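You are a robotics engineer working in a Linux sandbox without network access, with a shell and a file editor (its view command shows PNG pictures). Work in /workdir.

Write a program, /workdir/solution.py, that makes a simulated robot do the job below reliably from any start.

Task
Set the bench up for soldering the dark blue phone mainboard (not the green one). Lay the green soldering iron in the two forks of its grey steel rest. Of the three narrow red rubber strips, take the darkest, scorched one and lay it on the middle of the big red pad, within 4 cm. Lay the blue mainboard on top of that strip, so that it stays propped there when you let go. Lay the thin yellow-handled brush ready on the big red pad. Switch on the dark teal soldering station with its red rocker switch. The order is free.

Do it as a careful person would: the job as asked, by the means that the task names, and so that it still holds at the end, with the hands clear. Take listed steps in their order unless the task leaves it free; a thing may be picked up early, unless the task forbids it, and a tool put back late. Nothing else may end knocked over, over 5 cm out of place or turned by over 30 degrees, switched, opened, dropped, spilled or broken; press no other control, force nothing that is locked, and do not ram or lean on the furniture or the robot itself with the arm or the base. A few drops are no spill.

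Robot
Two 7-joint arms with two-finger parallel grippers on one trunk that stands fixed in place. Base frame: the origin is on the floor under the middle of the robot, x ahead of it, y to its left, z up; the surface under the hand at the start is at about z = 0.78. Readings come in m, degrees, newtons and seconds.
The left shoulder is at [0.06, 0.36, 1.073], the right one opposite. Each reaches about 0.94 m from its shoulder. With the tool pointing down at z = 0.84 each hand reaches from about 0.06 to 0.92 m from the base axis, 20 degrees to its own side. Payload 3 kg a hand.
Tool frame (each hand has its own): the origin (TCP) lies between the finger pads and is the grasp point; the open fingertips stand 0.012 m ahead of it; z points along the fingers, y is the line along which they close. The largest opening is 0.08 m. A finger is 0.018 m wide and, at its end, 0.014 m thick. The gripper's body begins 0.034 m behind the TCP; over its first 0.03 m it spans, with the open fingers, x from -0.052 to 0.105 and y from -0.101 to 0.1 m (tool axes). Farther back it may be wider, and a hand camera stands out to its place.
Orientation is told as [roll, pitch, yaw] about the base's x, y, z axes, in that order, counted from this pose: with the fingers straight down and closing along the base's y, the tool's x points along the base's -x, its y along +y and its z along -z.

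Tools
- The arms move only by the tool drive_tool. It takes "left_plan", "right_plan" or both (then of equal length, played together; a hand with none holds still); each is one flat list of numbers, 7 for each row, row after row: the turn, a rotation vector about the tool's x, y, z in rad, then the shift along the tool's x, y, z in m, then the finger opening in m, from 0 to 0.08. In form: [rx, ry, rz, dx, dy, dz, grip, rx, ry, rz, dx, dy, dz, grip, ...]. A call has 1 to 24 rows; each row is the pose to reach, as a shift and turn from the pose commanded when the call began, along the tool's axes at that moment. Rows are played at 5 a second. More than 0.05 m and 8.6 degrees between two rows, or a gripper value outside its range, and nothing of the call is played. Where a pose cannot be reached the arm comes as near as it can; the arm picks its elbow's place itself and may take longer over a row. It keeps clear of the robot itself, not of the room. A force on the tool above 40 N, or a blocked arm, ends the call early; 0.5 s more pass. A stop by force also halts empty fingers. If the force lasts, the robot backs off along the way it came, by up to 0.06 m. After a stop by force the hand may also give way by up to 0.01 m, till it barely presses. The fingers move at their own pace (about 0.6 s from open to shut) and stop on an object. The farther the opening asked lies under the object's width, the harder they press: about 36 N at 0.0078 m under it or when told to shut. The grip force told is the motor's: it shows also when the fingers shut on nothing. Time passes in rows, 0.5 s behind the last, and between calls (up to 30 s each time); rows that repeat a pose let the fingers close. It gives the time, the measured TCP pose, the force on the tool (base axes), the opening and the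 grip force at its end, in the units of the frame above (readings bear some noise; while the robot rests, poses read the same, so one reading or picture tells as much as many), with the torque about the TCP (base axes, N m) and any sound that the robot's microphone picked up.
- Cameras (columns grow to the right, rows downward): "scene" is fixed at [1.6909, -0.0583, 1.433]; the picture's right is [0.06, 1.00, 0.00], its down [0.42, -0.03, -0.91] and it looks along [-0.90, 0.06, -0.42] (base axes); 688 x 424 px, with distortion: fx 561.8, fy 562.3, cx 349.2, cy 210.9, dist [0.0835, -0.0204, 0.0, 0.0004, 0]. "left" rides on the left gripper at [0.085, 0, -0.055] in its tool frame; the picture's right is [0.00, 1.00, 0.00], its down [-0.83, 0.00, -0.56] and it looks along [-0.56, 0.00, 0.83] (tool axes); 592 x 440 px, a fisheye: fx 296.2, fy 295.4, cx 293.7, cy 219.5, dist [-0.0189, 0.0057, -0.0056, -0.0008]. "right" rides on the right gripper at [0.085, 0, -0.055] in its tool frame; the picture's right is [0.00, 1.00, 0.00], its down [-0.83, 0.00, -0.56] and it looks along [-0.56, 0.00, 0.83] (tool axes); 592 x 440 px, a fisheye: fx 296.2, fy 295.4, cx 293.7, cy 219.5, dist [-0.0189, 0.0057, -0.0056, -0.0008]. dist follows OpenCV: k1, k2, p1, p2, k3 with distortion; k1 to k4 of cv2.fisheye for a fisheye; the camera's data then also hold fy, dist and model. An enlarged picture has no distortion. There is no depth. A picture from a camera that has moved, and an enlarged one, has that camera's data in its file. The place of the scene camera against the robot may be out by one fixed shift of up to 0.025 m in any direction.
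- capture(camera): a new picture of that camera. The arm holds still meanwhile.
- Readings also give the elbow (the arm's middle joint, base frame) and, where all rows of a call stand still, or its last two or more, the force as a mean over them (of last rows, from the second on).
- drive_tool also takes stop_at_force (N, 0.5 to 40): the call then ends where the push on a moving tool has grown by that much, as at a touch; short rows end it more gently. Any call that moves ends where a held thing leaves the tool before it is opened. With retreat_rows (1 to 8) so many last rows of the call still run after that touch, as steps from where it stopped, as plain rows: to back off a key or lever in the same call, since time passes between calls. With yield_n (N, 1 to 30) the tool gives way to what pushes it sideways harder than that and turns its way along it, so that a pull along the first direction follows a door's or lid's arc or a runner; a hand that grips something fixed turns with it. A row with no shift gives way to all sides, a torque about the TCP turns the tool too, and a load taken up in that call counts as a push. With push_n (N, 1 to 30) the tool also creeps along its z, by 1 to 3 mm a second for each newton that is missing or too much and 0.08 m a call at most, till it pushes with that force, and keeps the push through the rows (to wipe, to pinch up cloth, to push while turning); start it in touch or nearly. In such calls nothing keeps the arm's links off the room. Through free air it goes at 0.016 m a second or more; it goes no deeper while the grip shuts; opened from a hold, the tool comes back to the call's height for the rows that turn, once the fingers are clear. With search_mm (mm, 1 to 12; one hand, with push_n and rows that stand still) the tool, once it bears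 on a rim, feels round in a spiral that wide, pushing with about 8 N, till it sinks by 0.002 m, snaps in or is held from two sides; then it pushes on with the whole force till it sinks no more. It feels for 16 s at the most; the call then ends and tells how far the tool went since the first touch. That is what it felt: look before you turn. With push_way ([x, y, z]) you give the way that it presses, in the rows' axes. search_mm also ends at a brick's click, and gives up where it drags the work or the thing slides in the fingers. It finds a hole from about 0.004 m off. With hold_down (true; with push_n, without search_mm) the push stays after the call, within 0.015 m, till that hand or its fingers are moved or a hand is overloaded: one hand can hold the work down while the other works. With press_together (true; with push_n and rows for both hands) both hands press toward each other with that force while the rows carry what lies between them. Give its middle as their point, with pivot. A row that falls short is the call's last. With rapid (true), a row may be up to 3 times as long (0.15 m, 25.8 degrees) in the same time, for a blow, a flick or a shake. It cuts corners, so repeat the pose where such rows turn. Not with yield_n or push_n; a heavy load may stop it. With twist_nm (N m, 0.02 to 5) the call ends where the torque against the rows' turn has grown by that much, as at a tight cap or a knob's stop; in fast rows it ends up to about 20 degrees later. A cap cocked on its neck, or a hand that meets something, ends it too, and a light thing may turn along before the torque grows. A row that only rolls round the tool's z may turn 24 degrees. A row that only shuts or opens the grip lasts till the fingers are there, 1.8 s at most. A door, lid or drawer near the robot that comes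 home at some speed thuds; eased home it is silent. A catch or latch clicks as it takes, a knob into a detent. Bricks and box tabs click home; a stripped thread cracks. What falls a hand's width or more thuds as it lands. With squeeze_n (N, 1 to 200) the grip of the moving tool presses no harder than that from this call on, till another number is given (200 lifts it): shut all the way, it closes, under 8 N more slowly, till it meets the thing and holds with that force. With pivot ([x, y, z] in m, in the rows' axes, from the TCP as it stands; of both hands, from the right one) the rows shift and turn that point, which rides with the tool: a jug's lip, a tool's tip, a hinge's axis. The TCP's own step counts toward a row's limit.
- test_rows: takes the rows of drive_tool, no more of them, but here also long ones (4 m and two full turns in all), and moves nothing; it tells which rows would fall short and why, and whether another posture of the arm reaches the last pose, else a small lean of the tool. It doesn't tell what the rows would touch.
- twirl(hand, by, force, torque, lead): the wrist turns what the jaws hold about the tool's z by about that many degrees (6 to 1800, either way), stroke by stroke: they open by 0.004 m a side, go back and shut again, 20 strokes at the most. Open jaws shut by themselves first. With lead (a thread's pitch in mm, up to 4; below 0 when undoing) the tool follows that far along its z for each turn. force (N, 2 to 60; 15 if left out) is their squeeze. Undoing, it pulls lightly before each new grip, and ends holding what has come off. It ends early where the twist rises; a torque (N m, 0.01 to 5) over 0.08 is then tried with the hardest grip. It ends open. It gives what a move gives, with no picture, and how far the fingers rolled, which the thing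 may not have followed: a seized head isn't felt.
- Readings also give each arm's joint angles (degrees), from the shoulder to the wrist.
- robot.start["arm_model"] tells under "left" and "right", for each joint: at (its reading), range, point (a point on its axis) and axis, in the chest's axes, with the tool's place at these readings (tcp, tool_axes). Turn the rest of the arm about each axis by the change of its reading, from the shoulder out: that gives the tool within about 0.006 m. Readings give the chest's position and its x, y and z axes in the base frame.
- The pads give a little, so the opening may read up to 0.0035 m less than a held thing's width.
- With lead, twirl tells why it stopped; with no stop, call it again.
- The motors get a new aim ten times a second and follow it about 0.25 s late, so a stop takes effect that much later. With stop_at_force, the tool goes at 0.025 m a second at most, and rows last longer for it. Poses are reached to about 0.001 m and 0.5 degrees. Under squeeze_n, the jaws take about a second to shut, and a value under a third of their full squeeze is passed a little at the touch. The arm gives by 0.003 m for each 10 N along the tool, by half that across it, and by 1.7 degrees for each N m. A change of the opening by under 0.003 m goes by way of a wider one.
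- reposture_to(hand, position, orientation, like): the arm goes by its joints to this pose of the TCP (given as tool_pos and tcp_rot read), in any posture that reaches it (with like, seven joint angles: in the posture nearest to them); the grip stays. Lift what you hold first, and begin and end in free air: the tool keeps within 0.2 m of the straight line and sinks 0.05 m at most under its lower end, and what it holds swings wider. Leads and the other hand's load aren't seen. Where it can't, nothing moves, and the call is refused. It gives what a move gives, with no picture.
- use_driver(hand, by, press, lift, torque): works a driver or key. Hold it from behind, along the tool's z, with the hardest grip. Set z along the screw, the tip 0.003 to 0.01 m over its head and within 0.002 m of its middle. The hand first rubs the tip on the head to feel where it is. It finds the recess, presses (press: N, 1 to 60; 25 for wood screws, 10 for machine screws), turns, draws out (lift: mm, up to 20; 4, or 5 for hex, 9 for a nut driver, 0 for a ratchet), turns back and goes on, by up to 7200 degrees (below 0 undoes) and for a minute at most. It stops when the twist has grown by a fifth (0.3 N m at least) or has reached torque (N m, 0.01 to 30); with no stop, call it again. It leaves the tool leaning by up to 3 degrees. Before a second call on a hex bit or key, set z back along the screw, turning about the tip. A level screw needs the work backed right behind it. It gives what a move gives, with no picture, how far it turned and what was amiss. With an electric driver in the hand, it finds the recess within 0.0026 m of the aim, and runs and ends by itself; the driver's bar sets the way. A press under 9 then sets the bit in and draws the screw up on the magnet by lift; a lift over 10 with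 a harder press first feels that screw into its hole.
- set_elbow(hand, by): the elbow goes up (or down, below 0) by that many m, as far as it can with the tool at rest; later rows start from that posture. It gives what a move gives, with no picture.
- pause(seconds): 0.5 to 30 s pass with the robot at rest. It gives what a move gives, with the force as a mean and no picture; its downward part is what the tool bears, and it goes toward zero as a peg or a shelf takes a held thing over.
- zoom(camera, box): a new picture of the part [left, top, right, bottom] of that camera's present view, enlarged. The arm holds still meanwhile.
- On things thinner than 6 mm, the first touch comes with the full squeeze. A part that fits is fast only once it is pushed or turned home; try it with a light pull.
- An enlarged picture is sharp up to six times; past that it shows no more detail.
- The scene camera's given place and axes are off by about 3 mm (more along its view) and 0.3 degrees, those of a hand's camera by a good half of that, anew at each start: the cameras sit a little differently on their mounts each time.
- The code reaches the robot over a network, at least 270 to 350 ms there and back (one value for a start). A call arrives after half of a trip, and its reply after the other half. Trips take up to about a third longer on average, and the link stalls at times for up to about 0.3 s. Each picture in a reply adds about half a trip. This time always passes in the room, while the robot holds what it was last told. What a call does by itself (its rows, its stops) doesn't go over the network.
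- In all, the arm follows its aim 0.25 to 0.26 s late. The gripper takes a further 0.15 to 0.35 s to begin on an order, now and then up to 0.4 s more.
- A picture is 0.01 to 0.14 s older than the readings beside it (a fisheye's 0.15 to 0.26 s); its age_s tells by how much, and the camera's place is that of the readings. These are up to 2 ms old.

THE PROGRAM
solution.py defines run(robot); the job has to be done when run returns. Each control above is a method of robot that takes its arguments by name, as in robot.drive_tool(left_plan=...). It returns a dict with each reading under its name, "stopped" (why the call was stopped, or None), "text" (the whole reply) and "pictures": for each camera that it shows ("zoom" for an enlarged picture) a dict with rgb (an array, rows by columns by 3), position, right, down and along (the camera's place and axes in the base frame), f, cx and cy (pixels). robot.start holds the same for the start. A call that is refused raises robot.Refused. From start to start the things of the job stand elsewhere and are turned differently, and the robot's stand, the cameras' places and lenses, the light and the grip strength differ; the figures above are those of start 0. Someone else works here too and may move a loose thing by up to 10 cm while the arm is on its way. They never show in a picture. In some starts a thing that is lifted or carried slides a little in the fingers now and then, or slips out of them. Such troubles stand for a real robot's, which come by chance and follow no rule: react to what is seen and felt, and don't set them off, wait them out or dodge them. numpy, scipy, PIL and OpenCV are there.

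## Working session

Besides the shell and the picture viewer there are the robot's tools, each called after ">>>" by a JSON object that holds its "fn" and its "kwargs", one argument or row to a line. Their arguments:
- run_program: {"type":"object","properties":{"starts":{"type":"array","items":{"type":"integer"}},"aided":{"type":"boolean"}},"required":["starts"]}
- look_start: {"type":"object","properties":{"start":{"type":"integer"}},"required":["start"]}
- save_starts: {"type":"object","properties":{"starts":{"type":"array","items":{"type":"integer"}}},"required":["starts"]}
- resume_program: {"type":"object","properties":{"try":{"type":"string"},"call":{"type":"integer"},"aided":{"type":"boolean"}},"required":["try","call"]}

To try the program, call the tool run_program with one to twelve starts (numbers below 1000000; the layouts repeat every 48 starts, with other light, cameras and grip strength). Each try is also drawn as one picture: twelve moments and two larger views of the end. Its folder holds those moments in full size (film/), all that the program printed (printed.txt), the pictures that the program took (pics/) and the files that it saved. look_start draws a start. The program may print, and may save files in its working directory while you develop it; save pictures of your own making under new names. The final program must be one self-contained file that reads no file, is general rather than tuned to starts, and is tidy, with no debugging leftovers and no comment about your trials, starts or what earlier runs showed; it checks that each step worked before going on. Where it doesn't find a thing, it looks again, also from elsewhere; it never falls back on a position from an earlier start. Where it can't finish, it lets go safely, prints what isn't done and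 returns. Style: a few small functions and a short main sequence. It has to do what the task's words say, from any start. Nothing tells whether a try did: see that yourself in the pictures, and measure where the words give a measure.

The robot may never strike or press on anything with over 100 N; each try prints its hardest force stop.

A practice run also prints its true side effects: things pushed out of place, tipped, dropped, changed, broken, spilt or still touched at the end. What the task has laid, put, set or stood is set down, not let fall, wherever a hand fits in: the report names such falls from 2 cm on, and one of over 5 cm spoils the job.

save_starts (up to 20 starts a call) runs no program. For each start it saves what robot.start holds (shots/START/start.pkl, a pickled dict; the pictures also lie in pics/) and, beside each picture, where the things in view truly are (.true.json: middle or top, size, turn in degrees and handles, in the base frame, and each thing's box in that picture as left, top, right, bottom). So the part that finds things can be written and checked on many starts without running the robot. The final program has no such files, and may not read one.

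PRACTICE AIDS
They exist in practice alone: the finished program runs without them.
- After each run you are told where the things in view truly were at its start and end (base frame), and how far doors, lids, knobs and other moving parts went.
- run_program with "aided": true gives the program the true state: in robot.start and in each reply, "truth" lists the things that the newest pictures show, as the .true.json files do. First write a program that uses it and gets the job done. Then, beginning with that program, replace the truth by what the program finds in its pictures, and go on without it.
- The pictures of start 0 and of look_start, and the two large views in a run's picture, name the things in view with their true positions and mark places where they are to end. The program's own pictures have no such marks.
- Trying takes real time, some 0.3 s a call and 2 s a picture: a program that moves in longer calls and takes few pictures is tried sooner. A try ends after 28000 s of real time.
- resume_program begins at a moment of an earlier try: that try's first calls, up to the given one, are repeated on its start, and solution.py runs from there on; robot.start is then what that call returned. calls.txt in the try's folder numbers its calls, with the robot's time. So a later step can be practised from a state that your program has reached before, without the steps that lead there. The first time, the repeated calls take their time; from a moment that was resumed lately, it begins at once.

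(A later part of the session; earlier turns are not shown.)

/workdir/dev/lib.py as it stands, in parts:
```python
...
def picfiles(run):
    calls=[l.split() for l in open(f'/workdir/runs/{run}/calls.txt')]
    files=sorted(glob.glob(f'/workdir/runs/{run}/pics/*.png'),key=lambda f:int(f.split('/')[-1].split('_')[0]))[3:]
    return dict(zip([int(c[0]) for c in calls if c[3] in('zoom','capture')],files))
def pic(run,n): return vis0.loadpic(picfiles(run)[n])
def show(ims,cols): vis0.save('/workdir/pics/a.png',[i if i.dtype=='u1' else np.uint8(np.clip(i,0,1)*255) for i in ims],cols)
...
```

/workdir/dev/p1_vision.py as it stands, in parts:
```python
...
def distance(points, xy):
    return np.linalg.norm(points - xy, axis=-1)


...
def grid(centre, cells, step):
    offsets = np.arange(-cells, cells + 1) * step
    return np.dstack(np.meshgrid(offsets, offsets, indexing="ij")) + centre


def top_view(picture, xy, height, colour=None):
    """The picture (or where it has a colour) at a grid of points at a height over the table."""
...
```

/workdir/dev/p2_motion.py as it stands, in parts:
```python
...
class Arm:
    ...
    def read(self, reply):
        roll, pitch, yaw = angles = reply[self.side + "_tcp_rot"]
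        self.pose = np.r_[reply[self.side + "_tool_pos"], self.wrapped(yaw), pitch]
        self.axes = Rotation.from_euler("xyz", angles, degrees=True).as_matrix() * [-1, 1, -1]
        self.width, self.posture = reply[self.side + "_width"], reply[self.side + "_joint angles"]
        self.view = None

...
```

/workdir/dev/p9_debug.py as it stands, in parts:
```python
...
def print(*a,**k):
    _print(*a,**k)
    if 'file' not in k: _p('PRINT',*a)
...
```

```bash
cd /workdir && cat dev/p3_steps.py
```

```text
# ---------------------------------------------------------------- handling

Grip = namedtuple("Grip", "cost spot turn pitch skew aside width")  # closing takes up the skew and the aside
Handling = namedtuple("Handling", "level slack squeeze droop grips")  # fingertips may stop at level + slack
Plan = namedtuple("Plan", "cost grip start goal place", defaults=[None, None])


def grips(along, width, turns=(0, 180), pitches=(0,), skews=(0,), asides=(0,), across=(0,), cost=0):
    """Ways to hold a thing, at spots given in millimetres of its own frame; plain ones cost least."""
    return [Grip(cost + np.abs([x / 50, y / 50, aside / 20, pitch / 60, skew / 30]).sum(),
                 (x / 1000, y / 1000), turn, pitch, skew, aside / 1000, width)
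            for x, y, turn, pitch, skew, aside in product(along, across, turns, pitches, skews, asides)]


PAD_TOP, SEAT_TOP, STRIP_THICKNESS = TABLE + 0.008, TABLE + 0.024, 0.008
FINGER_ROOM = (0.004, 0.02)  # kept free at the ends and sides of a thing that is still to be gripped
brush_grips = partial(grips, width=0.007, pitches=(0, -12, 12, -20, 20, -27, 27), skews=range(-45, 46, 15))
HANDLING = {
    IRON.name: Handling(PAD_TOP, 0.005, 200, 0, grips(range(0, 21, 5), 0.012)),
    STRIP.name: Handling(PAD_TOP, 0.0018, 200, 0, grips(range(-24, 25, 4), 0.027)),
    BOARD.name: Handling(PAD_TOP, 0.0018, 15, 0, grips((4, 7, 10), 0.044)
                         + grips([0], 0.063, (90, 270), across=(0, 3, 6, 9), cost=1)),
    BRUSH.name: Handling(TABLE, 0.010, 200, 0.4, brush_grips(range(-60, 61, 6))
                         + brush_grips(range(-60, 61, 12), asides=(-24, -12, 12, 24)))}


def gap(grip):
    """How far the fingers open to go down round the thing."""
    skew = np.radians(abs(grip.skew))
    return grip.width / np.cos(skew) + 0.018 * np.tan(skew) + 2 * abs(grip.aside) + 0.011


def fingertips(opening):
    """Points of the two fingertips, round the TCP."""
    tip = np.array(list(product(np.linspace(-0.009, 0.009, 6), opening / 2 + np.linspace(0.001, 0.014, 5))))
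    return np.vstack([tip, -tip])


def body(thing, rim=0):
    """Points that fill the thing's outline, and so many rows of them round it."""
    mask = np.max([area(cue.outline, 30, 0.004) for cue in thing.cues], axis=0)
    return grid(0, 30, 0.004)[ndimage.maximum_filter(mask, 2 * rim + 1) > 0]


def sweep(points, place, grip, hand):
    """What the fingers and a thing's points pass over, as shutting brings the thing in line with the hand."""
    spot, passed = placed(grip.spot, place), []
    for share in (0.25, 0.5, 0.75, 1):
        passed += [placed(points - grip.spot, Place(spot + share * (hand.xy - spot), place.yaw + share * grip.skew)),
                   placed(fingertips((1 - share) * gap(grip)), hand)]
    return np.vstack(passed)


class Bench:
    """The two arms, and what they have seen of the bench."""
    LOOKOUTS = [(0.55, -0.12), (0.40, 0.0), (0.58, 0.25), (0.76, 0.27),
                (0.42, 0.28), (0.40, -0.25), (0.72, -0.05), (0.88, 0.1), (0.86, 0.45)]

    def __init__(self, robot):
        self.relief, self.hints, self.tried, self.carried, self.pad = Relief(), {}, [], [], None
        self.arm, self.spare = Arm(robot, "left", self.relief), Arm(robot, "right", self.relief)
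        self.troubles = (Setback, robot.Refused)

    def take_arm(self, spots):
        """Change arms if the spare one reaches the spots more easily; the other gets out of the way."""
        def strain(arm):
            return max([0.2] + [abs(distance(arm.shoulder[:2], xy) - 0.56) for xy in spots])

        if strain(self.spare) < strain(self.arm):
            self.arm.park()
            self.arm, self.spare = self.spare, self.arm

    def attend(self, *things):
        """Get the arm ready that suits the things."""
        self.take_arm([self.hints[thing.name] for thing in things if thing.name in self.hints])
        if self.arm.camera_error is None:
            self.pad = self.locate(PAD)
            self.arm.calibrate(PAD, self.pad.xy)

    def scan(self, xy):
        """Add the surroundings of a point to the relief, and return a wide picture of them."""
        first = self.arm.look(np.add(xy, [0, -0.025]), False, [0, -180 * self.arm.sign])
        second = self.arm.look(np.add(xy, [0, 0.025]), False, [self.arm.pose[3]])
        self.relief.add(stereo(first, second))
        return first

    def leads(self, thing):
        """Points worth a close look: where the thing last was, then what wide pictures suggest."""
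        if thing.name in self.hints:
            yield self.hints[thing.name]
        near = self.hints.get(thing.name, self.arm.pose[:2])
        for xy in [near] + sorted(self.LOOKOUTS, key=lambda xy: distance(near, xy)):
            self.take_arm([xy])
            place = find(self.arm.look(xy, enlarged=False), thing, xy, 0.3, good=0.4)
            if place and place.xy[0] > 0.2:  # nearer than that is the robot itself
                yield place.xy

    def locate(self, thing):
        """Where the thing lies now; the arm's view is then a close picture of it."""
        def in_view(xy):
            return self.arm.view and distance(self.arm.view["position"][:2], xy) < 0.08

        for xy in self.leads(thing):
            place = find(self.arm.view if in_view(xy) else self.arm.look(xy), thing, xy, 0.12)
            if place and not in_view(place.xy):
                place = find(self.arm.look(place.xy), thing, place.xy, 0.12)
            if place:
                self.hints[thing.name] = place.xy
                return place
        raise Impasse(f"the {thing.name} is nowhere to be seen")

    def sight(self, thing):
        """Where the thing lies now, and the ground round it."""
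        place = self.locate(thing)
        self.pad = place if thing is PAD else self.pad
        return place, ground_in(self.arm.view, self.pad)

    def pose_for(self, place, grip, level):
        """The pose for the grip on a thing at the place, with the fingertips at the level."""
        lean, yaw = np.radians(abs(grip.pitch)), self.arm.wrapped(place.yaw + grip.turn + grip.skew)
        xy = placed([0, grip.aside], Place(placed(grip.spot, place), yaw))
        return np.r_[xy, level + TIP * np.cos(lean) + 0.009 * np.sin(lean), yaw, grip.pitch]

    def hazard(self, pose, opening):
        """A cost for a pose that is hard to reach or brings the hand close to something."""
        cost, points = 300 * self.arm.overreach(pose), self.arm.points(pose, hand_shape(opening, -0.006))
        for margin, weight in ((-0.008, 12), (-0.004, 5), (0.0, 3), (0.004, 2), (0.008, 1), (0.016, 0.5)):
            cost += weight * np.clip((self.relief.depth(points, margin) + 0.003) / 0.015, 0, 1)
        return cost

    def picks(self, thing, place, ground):
        """The best few ways to pick the thing up where it lies, as plans without a goal."""
        handling, points, plans = HANDLING[thing.name], body(thing), []
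        ground, around = ground.minus(thing, place), ground.minus(thing, place, 0.007)
        for grip in sorted(handling.grips):
            if len(plans) == 10 and grip.cost > plans[-1].cost:
                break
            start = self.pose_for(place, grip, handling.level)
            hand = Place(start[:2], start[3])
            cost = grip.cost + self.hazard(start, gap(grip)) + count_near(start, self.tried, 0.008, 20)
            cost += ground.crowding(placed(fingertips(gap(grip)), hand))
            if grip.skew or grip.aside:
                cost += 3 * around.crowding(sweep(points, place, grip, hand))
            plans = sorted(plans + [Plan(cost, grip, start)], key=lambda plan: plan.cost)[:10]
        return plans

    def plan(self, thing, picks, spots, yaws, level, ground=None, distaste=0):
        """The best way to bring the thing to one of the spots, at one of the yaws, on the ground there."""
        plans, around, on_pad = [], np.asarray(spots)[:, None], ground and ground.on(PAD, self.pad)
        for yaw in yaws:
            costs = np.zeros(len(spots)) + distaste
            if ground:
                costs += 2 * on_pad.crowding(around + placed(body(thing, rim=1), Place(0, yaw)))
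            best = np.argsort(costs)[:60]
            for cost, grip, start, *_ in picks:
                tips = placed(fingertips(grip.width + 0.01), Place(grip.spot, grip.turn))
                totals = cost + costs[best]
                if ground:
                    totals += ground.crowding(around[best] + placed(tips, Place(0, yaw)))
                place = Place(spots[best[totals.argmin()]], yaw)
                goal = self.pose_for(place, grip._replace(skew=0, aside=0), level)
                total = totals.min() + self.hazard(goal, grip.width + 0.01) + abs(goal[3] - start[3]) / 600
                plans.append(Plan(total, grip, start, goal, place))
        return min(plans, key=lambda plan: plan.cost)

    def plan_on_pad(self, thing, picks, ground, distaste, level=PAD_TOP):
        """The best way to bring the thing to a free spot on the pad; distaste rates the spots."""
        spots = placed(grid(0, 28, 0.0035).reshape(-1, 2), self.pad)
        spots = spots[covers(PAD, self.pad, spots, -0.015) & (distaste(spots) < 8)]
        yaws = self.pad.yaw + np.arange(0, 360, 10)
        return self.plan(thing, picks, spots, yaws, level, ground, distaste(spots))

    def exposure(self, spots):
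        """A cost for spots in the middle of the pad or towards the edge of the table."""
        return 10 * ((0.08 - distance(spots, self.pad.xy)).clip(0) + (self.pad.xy[0] - spots[:, 0]).clip(0))

    def pick_up(self, thing, plan):
        arm, handling = self.arm, HANDLING[thing.name]
        arm.opening = gap(plan.grip)
        if self.hazard(plan.start, arm.opening) > 15:
            raise Impasse(f"there is no safe way to get at the {thing.name}")
        arm.travel(at_height(plan.start, plan.start[2] + 0.03))
        arm.touch(plan.start)
        if arm.pose[2] > plan.start[2] + handling.slack:
            raise Setback(f"a finger came down on something at the {thing.name}")
        arm.grasp(handling.squeeze)
        if not -0.0045 < arm.width - plan.grip.width < 0.002:
            arm.let_go(gap(plan.grip))
            raise Setback(f"the fingers did not close well on the {thing.name}")

    def carry(self, thing, plan, force=2):
        """Pick the thing up, bring it over low, and set it down by touch."""
        self.tried.append(plan.start)
        self.pick_up(thing, plan)
        flat = relative(body(thing), Place(plan.grip.spot, plan.grip.turn))
        load = np.c_[flat, -TIP - HANDLING[thing.name].droop * abs(flat[:, 0])] @ axes(0, plan.grip.pitch)
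        try:
            self.arm.travel(at_height(plan.goal, plan.goal[2] + 0.02), load, step=0.02)
            self.arm.touch(plan.goal, force)
        finally:
            self.hints[thing.name] = self.arm.pose[:2]
        self.arm.let_go(self.arm.width + 0.01)
        self.tried.pop()
        self.carried.append(thing.name)

    def freed(self, strip, ground):
        """Where the strip can be gripped: as it lies, or slid along its length, facing that way."""
        def free_run(end):
            lane = [placed(box(0.002, 0.012, 0.056 + run), end) for run in np.arange(0, 0.048, 0.002)]
            return 0.002 * np.cumprod(beside_pad.crowding(np.array(lane)) < 2.1).sum()

        beside_pad = ground.on(PAD, self.pad, (0.2, -0.01))
        ahead = max((strip, Place(strip.xy, strip.yaw + 180)), key=free_run)
        if self.picks(STRIP, strip, ground)[0].cost < 3 or free_run(ahead) < 0.008:
            return strip
        return Place(placed([free_run(ahead), 0], ahead), ahead.yaw)

    def slide(self, strip, goal):
        """Push the strip by its end to the goal, with the fingers shut."""
        def behind(xy, offset):
            return np.r_[placed([-offset, 0], Place(xy, goal.yaw)), PAD_TOP + TIP + 0.001, yaw, 0]

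        arm = self.arm
        yaw = arm.mid_yaw + (goal.yaw - arm.mid_yaw) % 180 - 90
        start, arm.opening = behind(strip.xy, 0.068), 0
        arm.travel(at_height(start, start[2] + 0.025))
        arm.follow(line(arm.pose, start, 0.004) + [start], stop_at_force=3)
        arm.follow([start] + line(start, behind(goal.xy, 0.064), 0.005), stop_at_force=12)
        self.hints[STRIP.name] = behind(arm.pose[:2], -0.064)[:2]
        arm.follow([behind(arm.pose[:2], 0.004)])
        arm.lift(0.03)

    def recover(self):
        for _ in range(3):
            try:
                return self.arm.get_clear()
            except self.troubles as error:
                print(f"The hand is not clear yet: {error}")


# ---------------------------------------------------------------- the steps
# Each step looks whether its goal holds and returns True if so; if not, it makes one move towards it.

def survey(bench):
    bench.spare.park()
    for xy, things in zip(bench.LOOKOUTS, [[SWITCH], [PAD, STRIP, BOARD, IRON, REST], [BRUSH], [BRUSH]]):
        picture = bench.scan(xy)
        for thing in things:
            place = thing.name not in bench.hints and find(picture, thing, xy, 0.28)
            if place:
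                bench.hints[thing.name] = place.xy
    return True


def iron_on_rest(bench):
    bench.attend(IRON, REST)
    rest = bench.locate(REST)
    iron, ground = bench.sight(IRON)
    along, across = relative(placed(FORKS, rest), iron).T
    if abs(across).max() < 0.011 and along.min() > -0.052 and along.max() < 0.065:
        return True
    yaw = rest.yaw + 180 * round((iron.yaw - rest.yaw) / 180)  # the cord stays on its side
    bench.carry(IRON, bench.plan(IRON, bench.picks(IRON, iron, ground), [rest.xy], [yaw], SEAT_TOP), force=3)


def strip_on_pad(bench):
    def off_middle(xy):
        return distance(xy, pad.xy) / 0.12 + 9 * (distance(xy, pad.xy) > 0.03)

    def strip_plan(at_start, at_goal):
        picks = bench.picks(STRIP, loose, at_start)
        return bench.plan_on_pad(STRIP, picks, at_goal.minus(STRIP, strip, 0), off_middle, PAD_TOP + 0.004)

    bench.attend(PAD, STRIP, BOARD)
    pad, middle = bench.sight(PAD)
    strip, beside = bench.sight(STRIP)
    if distance(strip.xy, pad.xy) < 0.036:
        return True
    board, around = bench.sight(BOARD)
    beside, bare = beside.minus(STRIP, strip), middle.minus(BOARD, board)
    loose = bench.freed(strip, beside.minus(BOARD, board))
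    direct = strip_plan(beside, middle.plus(BOARD, board, FINGER_ROOM))
    afterwards = strip_plan(beside.minus(BOARD, board), bare)
    left_over = bare.plus(STRIP, strip).plus(STRIP, loose, FINGER_ROOM).plus(STRIP, afterwards.place, FINGER_ROOM)
    picks = bench.picks(BOARD, board, around.plus(STRIP, strip))
    aside = bench.plan_on_pad(BOARD, picks, left_over, bench.exposure)
    detour = 0.5 + aside.cost - picks[0].cost + 3 * bench.carried.count(BOARD.name)
    lies_on_strip = covers(STRIP, strip, placed(body(BOARD), board), -0.003).any()
    if lies_on_strip or detour + afterwards.cost < direct.cost:
        bench.carry(BOARD, aside)
    elif loose is not strip:
        bench.slide(strip, loose)
    else:
        bench.carry(STRIP, direct)


def board_on_strip(bench):
    bench.attend(STRIP, BOARD)
    strip, middle = bench.sight(STRIP)
    if distance(strip.xy, bench.pad.xy) > 0.04:
        raise Impasse("there is no strip on the middle of the pad")
    board, around = bench.sight(BOARD)
    if np.all(abs(relative(board.xy, strip)) < [0.025, 0.008]):
        return True
    picks, along = bench.picks(BOARD, board, around.plus(STRIP, strip)), np.linspace(-0.009, 0.009, 7)
    spots, yaws = placed(np.c_[along, 0 * along], strip), strip.yaw + np.arange(0, 360, 90)
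    ground = middle.minus(BOARD, board).minus(STRIP, strip)
    level = PAD_TOP + STRIP_THICKNESS
    bench.carry(BOARD, bench.plan(BOARD, picks, spots, yaws, level, ground, abs(along) / 0.01))


def brush_on_pad(bench):
    bench.attend(PAD, BRUSH)
    pad, ground = bench.sight(PAD)
    strip = find(bench.arm.view, STRIP, pad.xy, 0.12)
    brush = bench.locate(BRUSH)
    if covers(PAD, pad, placed([(-0.05, 0), (0.05, 0)], brush), -0.004).all():
        return True
    bench.scan(pad.xy)
    bench.scan(brush.xy)
    picks, ground = bench.picks(BRUSH, *bench.sight(BRUSH)), ground.minus(BRUSH, brush)
    ground = ground.plus(STRIP, strip) if strip else ground
    bench.carry(BRUSH, bench.plan_on_pad(BRUSH, picks, ground, bench.exposure))


def lamp_lit(picture, switch):
    def brightness(spot):
        return np.median(top_view(picture, placed(grid(spot, 2, 0.0007), switch), 0.049)[0].max(axis=2))

    housing, *lamps = map(brightness, [(-0.018, 0.02), (0.033, 0.007), (0.033, -0.007)])
    return max(lamps) > max(0.55, 1.6 * housing)


def station_on(bench):
    bench.attend(SWITCH)
    switch, arm = bench.locate(SWITCH), bench.arm
    if lamp_lit(arm.view, switch):
        return True
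    yaw = arm.mid_yaw + (switch.yaw - arm.mid_yaw + 90) % 180 - 90
    press, arm.opening = np.r_[placed([0.013, 0], switch), TABLE + 0.053 + TIP, yaw, 0], 0
    arm.travel(at_height(press, press[2] + 0.03))
    arm.touch(press, force=8)
    arm.lift(0.04)


def achieve(bench, step):
    """Repeat a step until its goal is seen to hold; the number of moves made, or None if it never does."""
    for moves in range(8):
        try:
            if step(bench):
                return moves
        except bench.troubles as error:
            print(f"{step.__name__}: {error}")
            bench.recover()
            if isinstance(error, Impasse):
                break
    return None


def run(robot):
    bench = Bench(robot)
    if achieve(bench, survey) is None:
        print("Nothing is done: the bench could not be surveyed.")
        return
    laying = [iron_on_rest, strip_on_pad, board_on_strip, brush_on_pad]
    moves = {step: achieve(bench, step) for step in laying + [station_on]}
    for _ in range(2):  # look it all over again, until a round finds nothing to put right
        moves.update({step: achieve(bench, step) for step in laying})
        if not any(moves[step] for step in laying):
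            break
    undone = [step.__name__.replace("_", " ") for step, made in moves.items() if made is None]
    print("Not done: " + ", ".join(undone) if undone else "The bench is set up.")
```

```bash
cd /workdir && cat dev/p9_debug.py && cat dev/lib.py && cat dev/t6.py && cat dev/t16.py && cat dev/t21.py && cat dev/t24.py && cat dev/t25.py
```

```text
# ---- dev only
import pickle, time as _time
_names={PAD.name:'red soldering pad',STRIP.name:'scorched rubber block',BOARD.name:'blue phone mainboard',IRON.name:'soldering iron',BRUSH.name:'yellow flux brush',REST.name:'iron rest',SWITCH.name:'soldering station switch'}
_truths={}
_T={'t':0,'n':0,'truth':{}}
def _f(a,n=4): return np.round(np.asarray(a,float),n).tolist()
def _wrap(o,name,after):
    f=getattr(o,name) if not isinstance(o,dict) else o[name]
    def g(*a,**k):
        r=f(*a,**k); after(r,*a,**k); return r
    setattr(o,name,g) if not isinstance(o,dict) else o.__setitem__(name,g)
_log=open('log.txt','w')
def _p(*a): print('%6.1f #%d'%(_T['t'],_T['n']),*a,file=_log,flush=True)
def _fit(r,picture,thing,centre,reach,step,yaws,hidden):
    if step<0.002 and (r[1]>0.4 or not picture.get('model')):
        t=picture.get('truth',{}).get(_names[thing.name]); e=''
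        if t:
            c=np.array(t.get('centre',t.get('top')))[:2]
            if thing is IRON: c=placed([0.013,0],Place(c,t['yaw']))
            e='err %s truth %s'%(_f((r[0].xy-c)*1000,1),[t.get(k) for k in('centre','yaw','tilt')])
        _p('  fit',thing.name,'wide' if picture.get('model') else 'zoom',_f(r[0].xy),int(r[0].yaw),'%.2f'%r[1],'M' if hidden else '',e)
_wrap(globals(),'best_fit',_fit)
_carry=Bench.carry
def _c(s,thing,plan,**k):
    _p('CARRY',s.arm.side,thing.name,'%.2f'%plan.cost,tuple(plan.grip)[1:],_f(plan.start,3),_f(plan.goal,3)); _carry(s,thing,plan,**k)
Bench.carry=_c
_wrap(Bench,'slide',lambda r,s,*a:_p('SLID',_f(s.hints[STRIP.name])))
_wrap(Arm,'touch',lambda r,s,pose,*a,**k:_p('touch',_f(s.pose),'off',_f((s.pose-pose)[:3]*1000,1)))
_wrap(Arm,'jaws',lambda r,s,o,**k:_p('jaws',round(o,4),s.width))
_wrap(Arm,'calibrate',lambda r,s,*a:_p('camera error',s.side,s.camera_error))
_wrap(Arm,'travel',lambda r,s,*a,**k:_p('  at',s.side,_f(s.pose,2),_f(s.posture,0)))
_wrap(Arm,'park',lambda r,s:_p('PARKED',s.side,_f(s.pose,2),_f(s.posture,0)))
class _Spy:
    def __init__(s,r): s.r=r; s.start=r.start; s.Refused=r.Refused
    def __getattr__(s,name):
        def call(**k):
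            t0=_time.time(); r=getattr(s.r,name)(**k); _T[name]=_T.get(name,0)+_time.time()-t0; _T['t']=r.get('time',_T['t']); _T['n']+=1
            for p in r.get('pictures',{}).values(): p['truth']={t['name']:t for t in r.get('truth',[])}
            if name in('zoom','capture') and r.get('truth'):
                _truths[_T['n']]={t['name']:t for t in r['truth'] if t['name'] in _names.values()}; pickle.dump(_truths,open('truths.pkl','wb'))
            if name=='drive_tool':
                side='left' if 'left_plan' in k else 'right'
                if r['stopped'] and 'as much as was asked' not in r['stopped'] or r.get('heard') or any('reach' in q for q in r): _p('!!',r[side+'_tool_pos'],r[side+'_tcp_rot'],r[side+'_width'],r['stopped'],r.get('heard'),[(q,v) for q,v in r.items() if 'reach' in q],r[side+'_joint angles'])
            return r
        return call
_run=run; _Bench=Bench.__init__
def _init(s,robot): _Bench(s,robot); _T['bench']=s
Bench.__init__=_init
_print=print
def print(*a,**k):
    _print(*a,**k)
    if 'file' not in k: _p('PRINT',*a)
def run(robot):
    t0=_time.time()
    try: _run(_Spy(robot))
    finally: np.save('relief.npy',np.float16(_T['bench'].relief.heights-TABLE)); _p('real',_time.time()-t0,'cpu',_time.process_time(),{k:round(_T.get(k,0)) for k in('drive_tool','zoom','capture')})
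_wrap(Bench,'plan_on_pad',lambda r,s,thing,*a:_p('  plan',thing.name,'%.2f'%r.cost,tuple(r.grip)[1:]))
import sys,glob,json,types,numpy as np,cv2,vis0
src=open('/workdir/dev/p1_vision.py').read()+open('/workdir/dev/p2_motion.py').read()+open('/workdir/dev/p3_steps.py').read()
exec(src,globals())
def picfiles(run):
    calls=[l.split() for l in open(f'/workdir/runs/{run}/calls.txt')]
    files=sorted(glob.glob(f'/workdir/runs/{run}/pics/*.png'),key=lambda f:int(f.split('/')[-1].split('_')[0]))[3:]
    return dict(zip([int(c[0]) for c in calls if c[3] in('zoom','capture')],files))
def pic(run,n): return vis0.loadpic(picfiles(run)[n])
def show(ims,cols): vis0.save('/workdir/pics/a.png',[i if i.dtype=='u1' else np.uint8(np.clip(i,0,1)*255) for i in ims],cols)
def find2(picture, thing, centre, reach):
    cover = thing.cover and find(picture, thing.cover, centre, reach)
    hidden = partial(covers, thing.cover, cover, margin=0.002) if cover else None
    rough, f0 = best_fit(picture, thing, centre, reach, 0.0025, np.arange(-180, 180, 4),hidden)
    place, fit = best_fit(picture, thing, rough.xy, 0.035, 0.001, rough.yaw + np.r_[-4:5,176:185],hidden)
    return np.round(place.xy,4).tolist(),int(place.yaw),round(float(f0),2),round(float(fit),2),bool(cover)
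from lib import *
import time,pickle
class Stop(Exception): pass
def draw(im,c,res,pts,col):
    for q in np.int32(np.rint((pts-c)/res+(len(im)-1)/2)):
        if (q>=0).all() and (q<len(im)-1).all(): im[q[0]:q[0]+2,q[1]:q[1]+2]=col
def fake(pictures,relief=None):
    st=pickle.load(open('/workdir/shots/0/start.pkl','rb')); b=Bench(types.SimpleNamespace(start=st,Refused=Exception))
    if relief is not None: b.relief.heights=np.load(relief).astype(float)+TABLE
    def locate(thing):
        b.arm.view=p=pictures.get(thing.name,pictures['*']); return find(p,thing,p['position'][:2],0.14)
    b.locate=locate; b.scan=lambda xy:None; b.out=[]
    b.carry=lambda thing,plan,**k:b.out.append((thing,plan)); b.attend=lambda *a:None; b.slide=lambda *a:b.out.append((None,None))
    return b
def plot(b,p,c):
    res=0.0008; xy=grid(c,200,res); im=top_view(p,xy,0.008)[0]; g=ground_in(p,b.pad)
    t=g.taken[tuple(np.int32((xy-g.xy[0,0])*1000+.5).clip(0,400).transpose(2,0,1))]; im[t]=im[t]*0.5+[0,0.25,0]
    for thing,plan in b.out:
        if not thing: print('slide'); continue
        print(thing.name,'%.2f'%plan.cost,tuple(plan.grip)[1:],np.round(plan.start,3),np.round(plan.goal,3),np.round(plan.goal[:2]-b.pad.xy,3))
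        draw(im,c,res,placed(fingertips(gap(plan.grip)),Place(plan.start[:2],plan.start[3])),(1,1,0))
        G=Place(plan.goal[:2],plan.goal[3]); draw(im,c,res,placed(fingertips(plan.grip.width+0.01),G),(1,1,1))
        draw(im,c,res,placed(relative(body(thing),Place(plan.grip.spot,plan.grip.turn)),G),(0,1,1))
    return im
if __name__=='__main__':
    R='010_start0'; ims=[]
    for step,pp in((strip_on_pad,{'*':243,STRIP.name:245}),(strip_on_pad,{'*':259,STRIP.name:261}),(strip_on_pad,{'*':271,STRIP.name:273}),(board_on_strip,{'*':287})):
        P={k:pic(R,n) for k,n in pp.items()}; b=fake(P,f'../runs/{R}/relief.npy'); b.pad=Place(np.array([0.371,0.019]),-92); t0=time.time(); step(b); print('%.1fs'%(time.time()-t0))
        ims.append(plot(b,P['*'],b.pad.xy))
    b.out=[]; ims.append(plot(b,pic(R,261),np.array([0.41,0.14])))
    h=np.load(f'../runs/{R}/relief.npy').astype('f4')[50:290,120:360]; ims.append(cv2.resize(cv2.applyColorMap(np.uint8(np.clip(np.sqrt(h.clip(0)/0.25)*255,0,255)),cv2.COLORMAP_TURBO)[...,::-1],(401,401),interpolation=0))
    show(ims,3)
from t6 import *
import sys
ims=[]
for R in [f'018_start{s}' for s in(2,3,4,6,9,10,11,15)]+[f'016_start{s}' for s in(0,1,5,13)]:
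    ls=[l for l in open(f'../runs/{R}/log.txt') if 'CARRY' in l and 'brush' in l]
    if not ls: continue
    k=int(ls[0].split()[1][1:]); p=pic(R,k)
    b=fake({'*':p},f'../runs/{R}/relief.npy'); b.pad=Place(np.array([0.322,0.02]),-92); t0=time.time()
    place,g=b.sight(BRUSH); P=b.picks(BRUSH,place,g); print(R,'%.1fs'%(time.time()-t0),'was',ls[0].split('brush')[1].split('[')[0])
    for q in P[:3]: print('  %.2f'%q.cost,tuple(q.grip)[1:],np.round(q.start,3).tolist(),'hazard %.2f over %.3f'%(b.hazard(q.start,gap(q.grip)),b.arm.overreach(q.start)))
    q=P[0]; c=place.xy; res=0.0008; im=plot(b,p,c); hand=Place(q.start[:2],q.start[3])
    if q.grip.skew or q.grip.aside: draw(im,c,res,sweep(body(BRUSH),place,q.grip,hand)[::3],(0,1,1))
    draw(im,c,res,placed(fingertips(gap(q.grip)),hand),(1,1,0)); ims.append(im[50:350,50:350])
show(ims,4)
from t6 import *
import re
ims=[]
for R in [f'018_start{s}' for s in(2,3,4,6,9,10,11,15)]+[f'016_start{s}' for s in(0,1,5,13)]:
    L=open(f'../runs/{R}/log.txt').read().split('\n'); i=[i for i,l in enumerate(L) if 'plan scorched' in l or 'SLID' in l or ('CARRY' in l and 'iron' not in l)][0]
    last=lambda name:[l for l in L[:i] if 'fit '+name in l and 'zoom' in l][-1]
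    P={k:pic(R,int(last(n).split()[1][1:])) for k,n in(('*','big red pad'),(STRIP.name,'scorched'),(BOARD.name,'blue'))}
    b=fake(P,f'../runs/{R}/relief.npy'); b.pad=find(P['*'],PAD,P['*']['position'][:2],0.1)
    if R.endswith('start3'): b.arm=b.spare
    out=[]; pl=b.plan_on_pad
    def spy(thing,*a):
        r=pl(thing,*a); out.append((thing,r)); return r
    b.plan_on_pad=spy; strip_on_pad(b); th=b.out[0][0]
    print(R,['%.2f'%o[1].cost for o in out],'->',th.name if th else 'slide')
    b.out=out[1:] if th is BOARD else out[:1]; ims.append(plot(b,P['*'],b.pad.xy+[0,0.02])[70:330,20:400])
show(ims,3)
from t6 import *
import sys
def sheet(items,cols,half=150,res=0.0007):
    ims=[]
    for R,k,c in items:
        pf=picfiles(R); k=max(q for q in pf if q<=k and 'zoom' in pf[q]); p=pic(R,k); c=p['position'][:2] if c is None else np.array(c)
        im=np.clip(top_view(p,grid(c,half,res),0.008)[0]*1.3,0,1); im=np.uint8(im*255).copy()
        for l in open(f'../runs/{R}/log.txt'):
            if f'#{k} CARRY' in l:
                g=eval('('+l.split('(',1)[1].split(') [')[0]+')'); s,e=[np.array(eval('['+q)) for q in l.strip().split('[')[1:]]
                G=Grip(0,*g); draw(im,c,res,placed(fingertips(gap(G)),Place(s[:2],s[3])),(255,255,0)); draw(im,c,res,placed(fingertips(G.width+.01),Place(e[:2],e[3])),(255,255,255))
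        cv2.putText(im,f'{R} #{k}',(4,14),0,0.45,(255,255,255)); ims.append(im)
    show(ims,cols)
if __name__=='__main__':
    a,b='021_start6','021_start8'
    sheet([(a,87,(.39,.03)),(a,102,(.39,.03)),(a,114,(.39,.03)),(b,57,(.43,-.01)),(b,72,(.43,-.01)),(b,85,(.43,-.01))],3,190)
from t6 import *
import sys
ims=[]
for R in sys.argv[1:]:
    pf=picfiles(R); L=open(f'../runs/{R}/log.txt').read().split('\n'); l=[l for l in L if 'CARRY' in l and 'iron' in l][0]; k0=int(l.split()[1][1:])
    goal=eval('['+l.split('[')[-1]); rest=[eval(q.split('zoom ')[1].split(']')[0]+']') for q in L if "iron's rest zoom" in q][0]; c=np.array(rest)+[0.09,-0.02]
    wide=[k for k in pf if 'zoom' not in pf[k] and k>k0]; ks=[k for k in wide if distance(pic(R,k)['position'][:2],c)<0.3]
    k=ks[0] if ks else [k for k in pf if k>k0][0]
    im=np.uint8(np.clip(top_view(pic(R,k),grid(c,150,0.001),0.003)[0]*1.7,0,1)*255).copy(); cv2.putText(im,f'{R} #{k}',(4,14),0,0.45,(255,255,0)); ims.append(im)
show(ims,4)
```

```bash
cd /workdir && ls runs | tr '\n' ' ' && ls runs/021_start4 && grep -v "^at\|^  *at" runs/021_start4/log.txt | cut -c1-220 | tail -60
```

```text
002_start0 003_start0 004_start0 005_start0 006_start0 007_start0 008_start1 008_start11 008_start3 008_start4 009_start0 010_start0 011_start0 011_start3 012_start0 013_start0 013_start144 013_start48 013_start96 014_start48 014_start96 015_start0 015_start48 015_start96 016_start0 016_start1 016_start11 016_start13 016_start3 016_start5 017_start3 018_start10 018_start11 018_start15 018_start2 018_start3 018_start4 018_start6 018_start9 019_start2 020_start2 021_start12 021_start14 021_start2 021_start3 021_start4 021_start6 021_start7 021_start8 022_start0 022_start48 calls.txt
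film
film.png
log.txt
pics
printed.txt
relief.npy
solution.py
truths.pkl
 239.6 #95 touch [0.4146, 0.0687, 0.8002, -1.9, 0.3] off [0.6, 0.1, 0.2]
 242.1 #96 jaws 0 0.0611
 243.5 #97 jaws 0 0.0608
 246.4 #98   at left [0.34, 0.03, 0.83, -11.0, 0.0] [62.0, 10.0, -12.0, 150.0, 6.0, 20.0, 34.0]
 250.0 #100 touch [0.3408, 0.031, 0.8081, -11.0, 0.0] off [-0.8, 1.2, 0.1]
 252.9 #102 jaws 0.0708 0.071
 258.4 #104   at left [0.4, 0.01, 1.01, -15.3, 20.0] [58.0, 4.0, -16.0, 121.0, 10.0, 74.0, 22.0]
 258.4 #105   fit blue mainboard zoom [0.3406, 0.0298] -99 0.73  err [-0.4, 0.8] truth [[0.341, 0.029, 0.798], -100.0, 0]
 258.4 #105   fit scorched strip zoom [0.3416, 0.0298] 78 0.70 M err [-1.4, -0.2] truth [[0.343, 0.03, 0.792], 79.0, 0]
 258.4 #105   fit blue mainboard zoom [0.3408, 0.0295] -101 0.71  err [-0.2, 0.5] truth [[0.341, 0.029, 0.798], -100.0, 0]
 258.4 #105   fit big red pad zoom [0.37, 0.018] -91 0.78  err [-2.0, -1.0] truth [[0.372, 0.019, 0.785], -92.0, 0]
 258.4 #105   fit blue mainboard zoom [0.341, 0.0295] -99 0.72  err [-0.0, 0.5] truth [[0.341, 0.029, 0.798], -100.0, 0]
 258.4 #105   fit scorched strip zoom [0.341, 0.0305] 77 0.70 M err [-2.0, 0.5] truth [[0.343, 0.03, 0.792], 79.0, 0]
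 267.1 #106   at left [0.7, 0.29, 1.01, -15.0, 19.9] [28.0, 37.0, -29.0, 77.0, 12.0, 90.0, -16.0]
 267.1 #107   fit yellow brush zoom [0.6445, 0.301] -88 0.86  err [-0.5, 1.0] truth [[0.645, 0.3, 0.784], -88.0, 1]
 272.7 #108   at left [0.43, -0.01, 1.1, 0.2, 19.8] [56.0, 4.0, -17.0, 108.0, 14.0, 84.0, 36.0]
 275.6 #110   at left [0.43, 0.04, 1.1, 0.2, 20.2] [54.0, -2.0, -18.0, 114.0, 11.0, 84.0, 33.0]
 280.5 #112   at left [0.71, 0.28, 1.1, 0.2, 20.2] [26.0, 38.0, -31.0, 61.0, 18.0, 105.0, -1.0]
 283.3 #114   at left [0.71, 0.33, 1.1, 0.1, 19.7] [23.0, 37.0, -32.0, 63.0, 17.0, 104.0, -6.0]
 287.1 #116   at left [0.7, 0.3, 1.01, 0.2, 20.2] [27.0, 39.0, -32.0, 75.0, 18.0, 92.0, -5.0]
 287.1 #117   fit yellow brush zoom [0.6445, 0.301] -88 0.86  err [-0.5, 1.0] truth [[0.645, 0.3, 0.784], -88.0, 1]
 287.1 #117   plan yellow brush 3.89 ((-0.006, 0.0), 0, 0, 0, 0.0, 0.007)
 287.1 #117 CARRY left yellow brush 3.89 ((-0.006, 0.0), 0, 0, 0, 0.0, 0.007) [0.644, 0.307, 0.792, -88.0, 0.0] [0.378, 0.109, 0.8, -181.0, 0.0]
 304.4 #119   at left [0.64, 0.31, 0.83, -87.9, -0.4] [24.0, 30.0, -18.0, 119.0, 17.0, 34.0, -94.0]
 308.1 #121 touch [0.645, 0.3067, 0.7972, -87.9, 0.1] off [0.7, -0.3, 5.2]
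 309.6 #122 jaws 0 0.0068
 311.0 #123 jaws 0 0.0068
 319.1 #125   at left [0.38, 0.11, 0.84, -180.7, -0.2] [38.0, 4.0, 0.0, 156.0, 1.0, 20.0, -143.0]
 323.4 #127 touch [0.3778, 0.1084, 0.8048, -181.2, -0.1] off [0.2, -0.5, 4.8]
 325.9 #129 jaws 0.0168 0.0166
 330.8 #131   at left [0.31, 0.02, 1.01, -180.0, 19.7] [39.0, -22.0, 19.0, 154.0, -16.0, 37.0, -110.0]
 330.8 #132   fit big red pad zoom [0.371, 0.018] -91 0.76  err [-1.0, -1.0] truth [[0.372, 0.019, 0.785], -92.0, 0]
 330.8 #132   fit blue mainboard zoom [0.341, 0.0295] -101 0.71  err [-0.0, 0.5] truth [[0.341, 0.029, 0.798], -100.0, 0]
 330.8 #132   fit scorched strip zoom [0.342, 0.0305] 77 0.67 M err [-1.0, 0.5] truth [[0.343, 0.03, 0.792], 79.0, 0]
 336.1 #133   at left [0.32, 0.11, 1.01, -180.1, 20.2] [40.0, -36.0, 10.0, 167.0, -15.0, 36.0, -120.0]
 336.1 #134   fit yellow brush zoom [0.3693, 0.1094] -181 0.85  err [-0.7, 0.4] truth [[0.37, 0.109, 0.792], 179.0, 1]
 341.1 #135   at left [0.54, -0.16, 1.01, -179.9, 19.8] [37.0, 27.0, 16.0, 95.0, -30.0, 49.0, -113.0]
 341.1 #136   fit station's switch zoom [0.605, -0.1675] -1 0.84  err [-1.0, 0.5] truth [[0.606, -0.168, 0.83], None, None]
 350.5 #138   at left [0.62, -0.17, 0.88, -1.3, 0.0] [48.0, 54.0, -6.0, 65.0, 6.0, 62.0, 40.0]
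 354.9 #140 !! [0.62, -0.1672, 0.8453] [-0.2, 0.0, -0.8] 0.0002 stopped in row 10 (left hand): the force on the tool changed by as much as was asked; the commanded pose now lies on the row's line, as far along as the too
 354.9 #140 touch [0.62, -0.1672, 0.8453, -0.8, 0.0] off [2.0, 0.5, 0.3]
 360.7 #142   at left [0.65, -0.12, 1.01, 44.8, 19.8] [38.0, 49.0, -5.0, 55.0, 24.0, 81.0, 74.0]
 360.7 #143   fit station's switch zoom [0.606, -0.1685] 0 0.81  err [0.0, -0.5] truth [[0.606, -0.168, 0.83], None, None]
 365.2 #144   at left [0.39, -0.16, 1.01, 44.9, 20.1] [53.0, 14.0, 0.0, 111.0, 24.0, 55.0, 84.0]
 365.2 #145   fit iron's rest zoom [0.346, -0.2055] -89 0.69  err [-1.0, -0.5] truth [[0.347, -0.205, 0.8], 0.0, 0]
 365.2 #145   fit soldering iron zoom [0.342, -0.201] -89 0.72  err [-1.2, 2.0] truth [[0.343, -0.19, 0.811], -89.0, 32]
 370.7 #146   at left [0.41, 0.06, 1.01, 44.9, 20.0] [41.0, -8.0, -7.0, 138.0, 23.0, 56.0, 65.0]
 370.7 #147   fit big red pad zoom [0.371, 0.018] -91 0.76  err [-1.0, -1.0] truth [[0.372, 0.019, 0.785], -92.0, 0]
 370.7 #147   fit blue mainboard zoom [0.3406, 0.0298] -99 0.71  err [-0.4, 0.8] truth [[0.341, 0.029, 0.798], -100.0, 0]
 370.7 #147   fit scorched strip zoom [0.3416, 0.0298] 77 0.69 M err [-1.4, -0.2] truth [[0.343, 0.03, 0.792], 79.0, 0]
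 370.7 #147   fit blue mainboard zoom [0.3406, 0.0298] -99 0.71  err [-0.4, 0.8] truth [[0.341, 0.029, 0.798], -100.0, 0]
 370.7 #147   fit scorched strip zoom [0.3416, 0.0298] 77 0.69 M err [-1.4, -0.2] truth [[0.343, 0.03, 0.792], 79.0, 0]
 370.7 #147   fit blue mainboard zoom [0.3408, 0.0295] -99 0.71  err [-0.2, 0.5] truth [[0.341, 0.029, 0.798], -100.0, 0]
 370.7 #147   fit big red pad zoom [0.371, 0.018] -91 0.76  err [-1.0, -1.0] truth [[0.372, 0.019, 0.785], -92.0, 0]
 370.7 #147   fit blue mainboard zoom [0.341, 0.0295] -99 0.71  err [-0.0, 0.5] truth [[0.341, 0.029, 0.798], -100.0, 0]
 370.7 #147   fit scorched strip zoom [0.342, 0.0305] 77 0.69 M err [-1.0, 0.5] truth [[0.343, 0.03, 0.792], 79.0, 0]
 380.2 #148   at left [0.41, 0.15, 1.01, 44.9, 20.0] [40.0, -16.0, -16.0, 144.0, 17.0, 59.0, 60.0]
 380.2 #149   fit yellow brush zoom [0.3693, 0.1084] -181 0.85  err [-0.7, -0.6] truth [[0.37, 0.109, 0.792], 179.0, 1]
 380.2 #149 PRINT The bench is set up.
 380.2 #149 real 722.7668850421906 cpu 72.267505303 {'drive_tool': 519, 'zoom': 68, 'capture': 31}
```

View /workdir/start0/pics/000_scene.png

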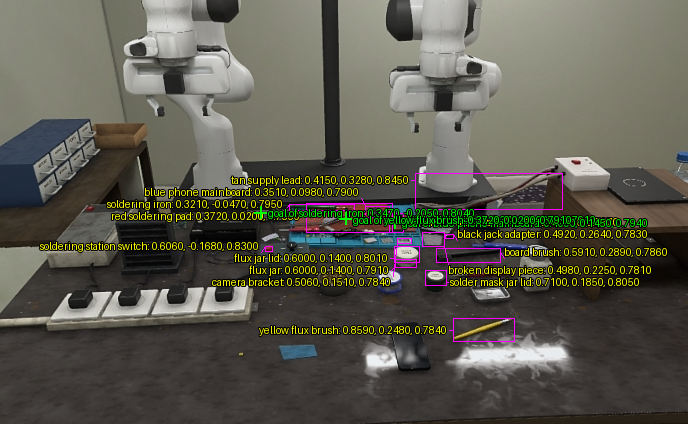

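```bash
cd /workdir/dev && python t24.py && cat ../runs/021_start4/printed.txt | head -20; python - <<'E'
from t6 import *
p=pic('021_start4',117)
c=np.array([0.655,0.30]); res=0.00025
im=np.clip(top_view(p,grid(c,400,res),0.005)[0]*1.2,0,1)
cv2.imwrite('/workdir/pics/b.png',np.uint8(im[...,::-1]*255))
E
```

```text
The bench is set up.
```

View /workdir/pics/b.png

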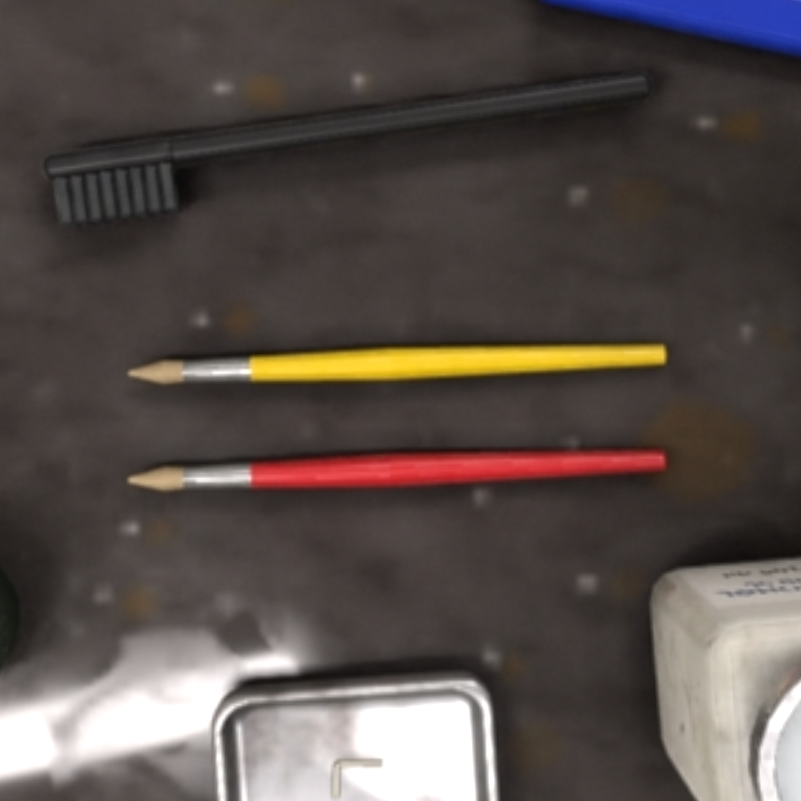

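View /workdir/pics/a.png

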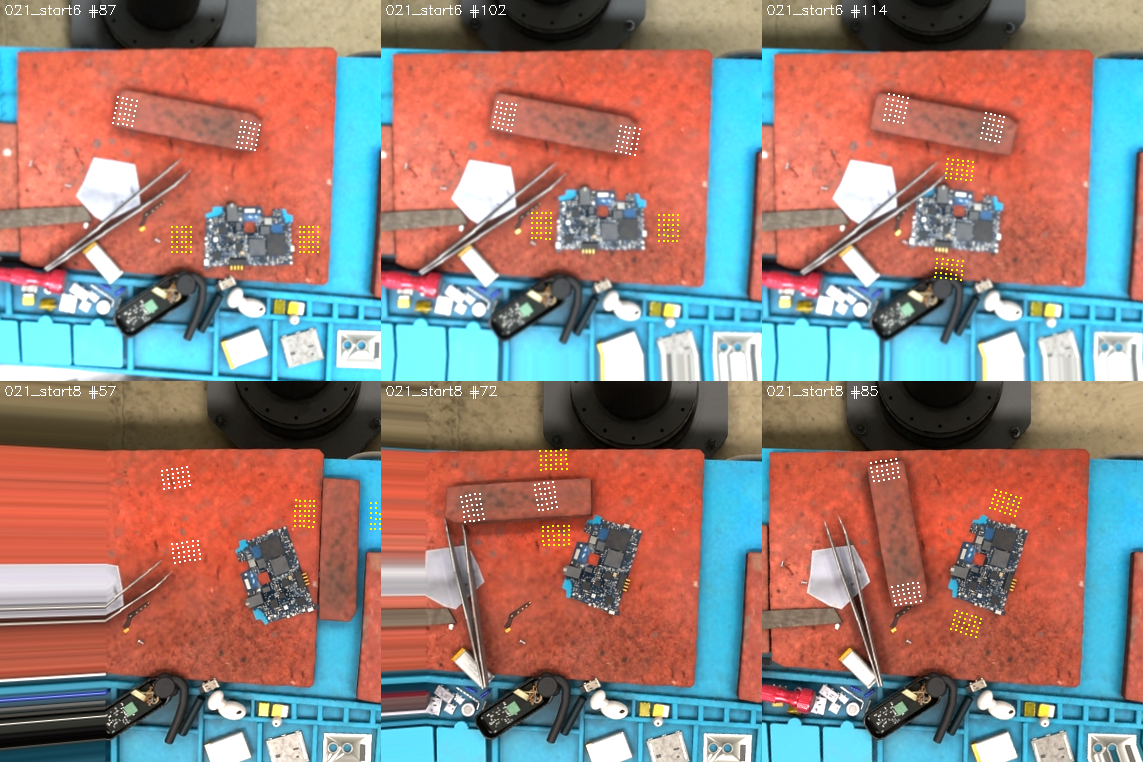

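```bash
cd /workdir/dev && python - <<'E'
from t6 import *
ims=[]
for R in ['021_start3','021_start2','021_start7']:
    pf=picfiles(R); L=open(f'../runs/{R}/log.txt').read().split('\n'); l=[l for l in L if 'CARRY' in l and 'iron' in l][0]; k0=int(l.split()[1][1:])
    print(l)
    rest=[eval(q.split('zoom ')[1].split(']')[0]+']') for q in L if "iron's rest zoom" in q][0]; c=np.array(rest)+[0.10,-0.02]
    wide=[k for k in pf if 'zoom' not in pf[k]]
    d=lambda k:distance(pic(R,k)['position'][:2],c)
    a=min([k for k in wide if k<k0],key=d); b=min([k for k in wide if k>k0],key=d)
    for k in (a,b):
        im=np.uint8(np.clip(top_view(pic(R,k),grid(c,220,0.001),0.003)[0]*1.9,0,1)*255).copy(); cv2.putText(im,f'{R} #{k}',(4,14),0,0.45,(255,255,0)); ims.append(im)
show(ims[0::2]+ims[1::2],3)
E
ls ../runs/022_start48 ../runs/022_start48/film; grep -n "CARRY" ../runs/022_start48/log.txt | head -3; cat ../runs/022_start48/calls.txt | head -30 | cut -c1-200
```

```text
  74.8 #30 CARRY left soldering iron 2.32 ((0.0, 0.0), 0, 0, 0, 0.0, 0.012) [0.318, 0.04, 0.8, -101.0, 0.0] [0.347, -0.105, 0.816, -90.0, 0.0]
  79.0 #30 CARRY left soldering iron 5.39 ((0.02, 0.0), 0, 0, 0, 0.0, 0.012) [0.312, -0.081, 0.8, -101.0, 0.0] [0.345, -0.225, 0.816, -91.0, 0.0]
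  78.7 #30 CARRY left soldering iron 13.62 ((0.0, 0.0), 0, 0, 0, 0.0, 0.012) [0.318, -0.01, 0.8, -101.0, 0.0] [0.347, -0.155, 0.816, -91.0, 0.0]
../runs/022_start48:
calls.txt
film
film.png
log.txt
pics
printed.txt
relief.npy
solution.py
truths.pkl

../runs/022_start48/film:
00_0s.png
01_45s.png
02_75s.png
03_98s.png
04_129s.png
05_162s.png
06_194s.png
07_244s.png
08_305s.png
09_380s.png
10_482s.png
11_566s.png
22:  49.2 #17 CARRY left soldering iron 0.35 ((0.0, 0.0), 0, 0, 0, 0.0, 0.012) [0.318, -0.061, 0.8, -101.0, 0.0] [0.346, -0.206, 0.816, -91.0, 0.0]
1 2.1 s drive_tool
2 4.5 s reposture_to
3 8.3 s drive_tool
4 8.7 s capture
5 11.2 s drive_tool
6 11.5 s capture
7 28.3 s drive_tool
8 28.7 s zoom
9 32.3 s drive_tool
10 32.7 s zoom
11 38.4 s drive_tool
12 40.9 s drive_tool
13 41.2 s zoom
14 44.9 s drive_tool
15 45.2 s zoom
16 49.2 s drive_tool
17 49.5 s zoom
18 56.2 s drive_tool
19 57.4 s drive_tool
20 58.8 s drive_tool
21 61.4 s drive_tool
22 64.1 s drive_tool
23 65.5 s drive_tool
24 69.2 s drive_tool
25 70.3 s drive_tool
26 72.8 s drive_tool
27 73.8 s drive_tool
28 75.3 s drive_tool
29 76.9 s drive_tool
30 81.0 s drive_tool
```

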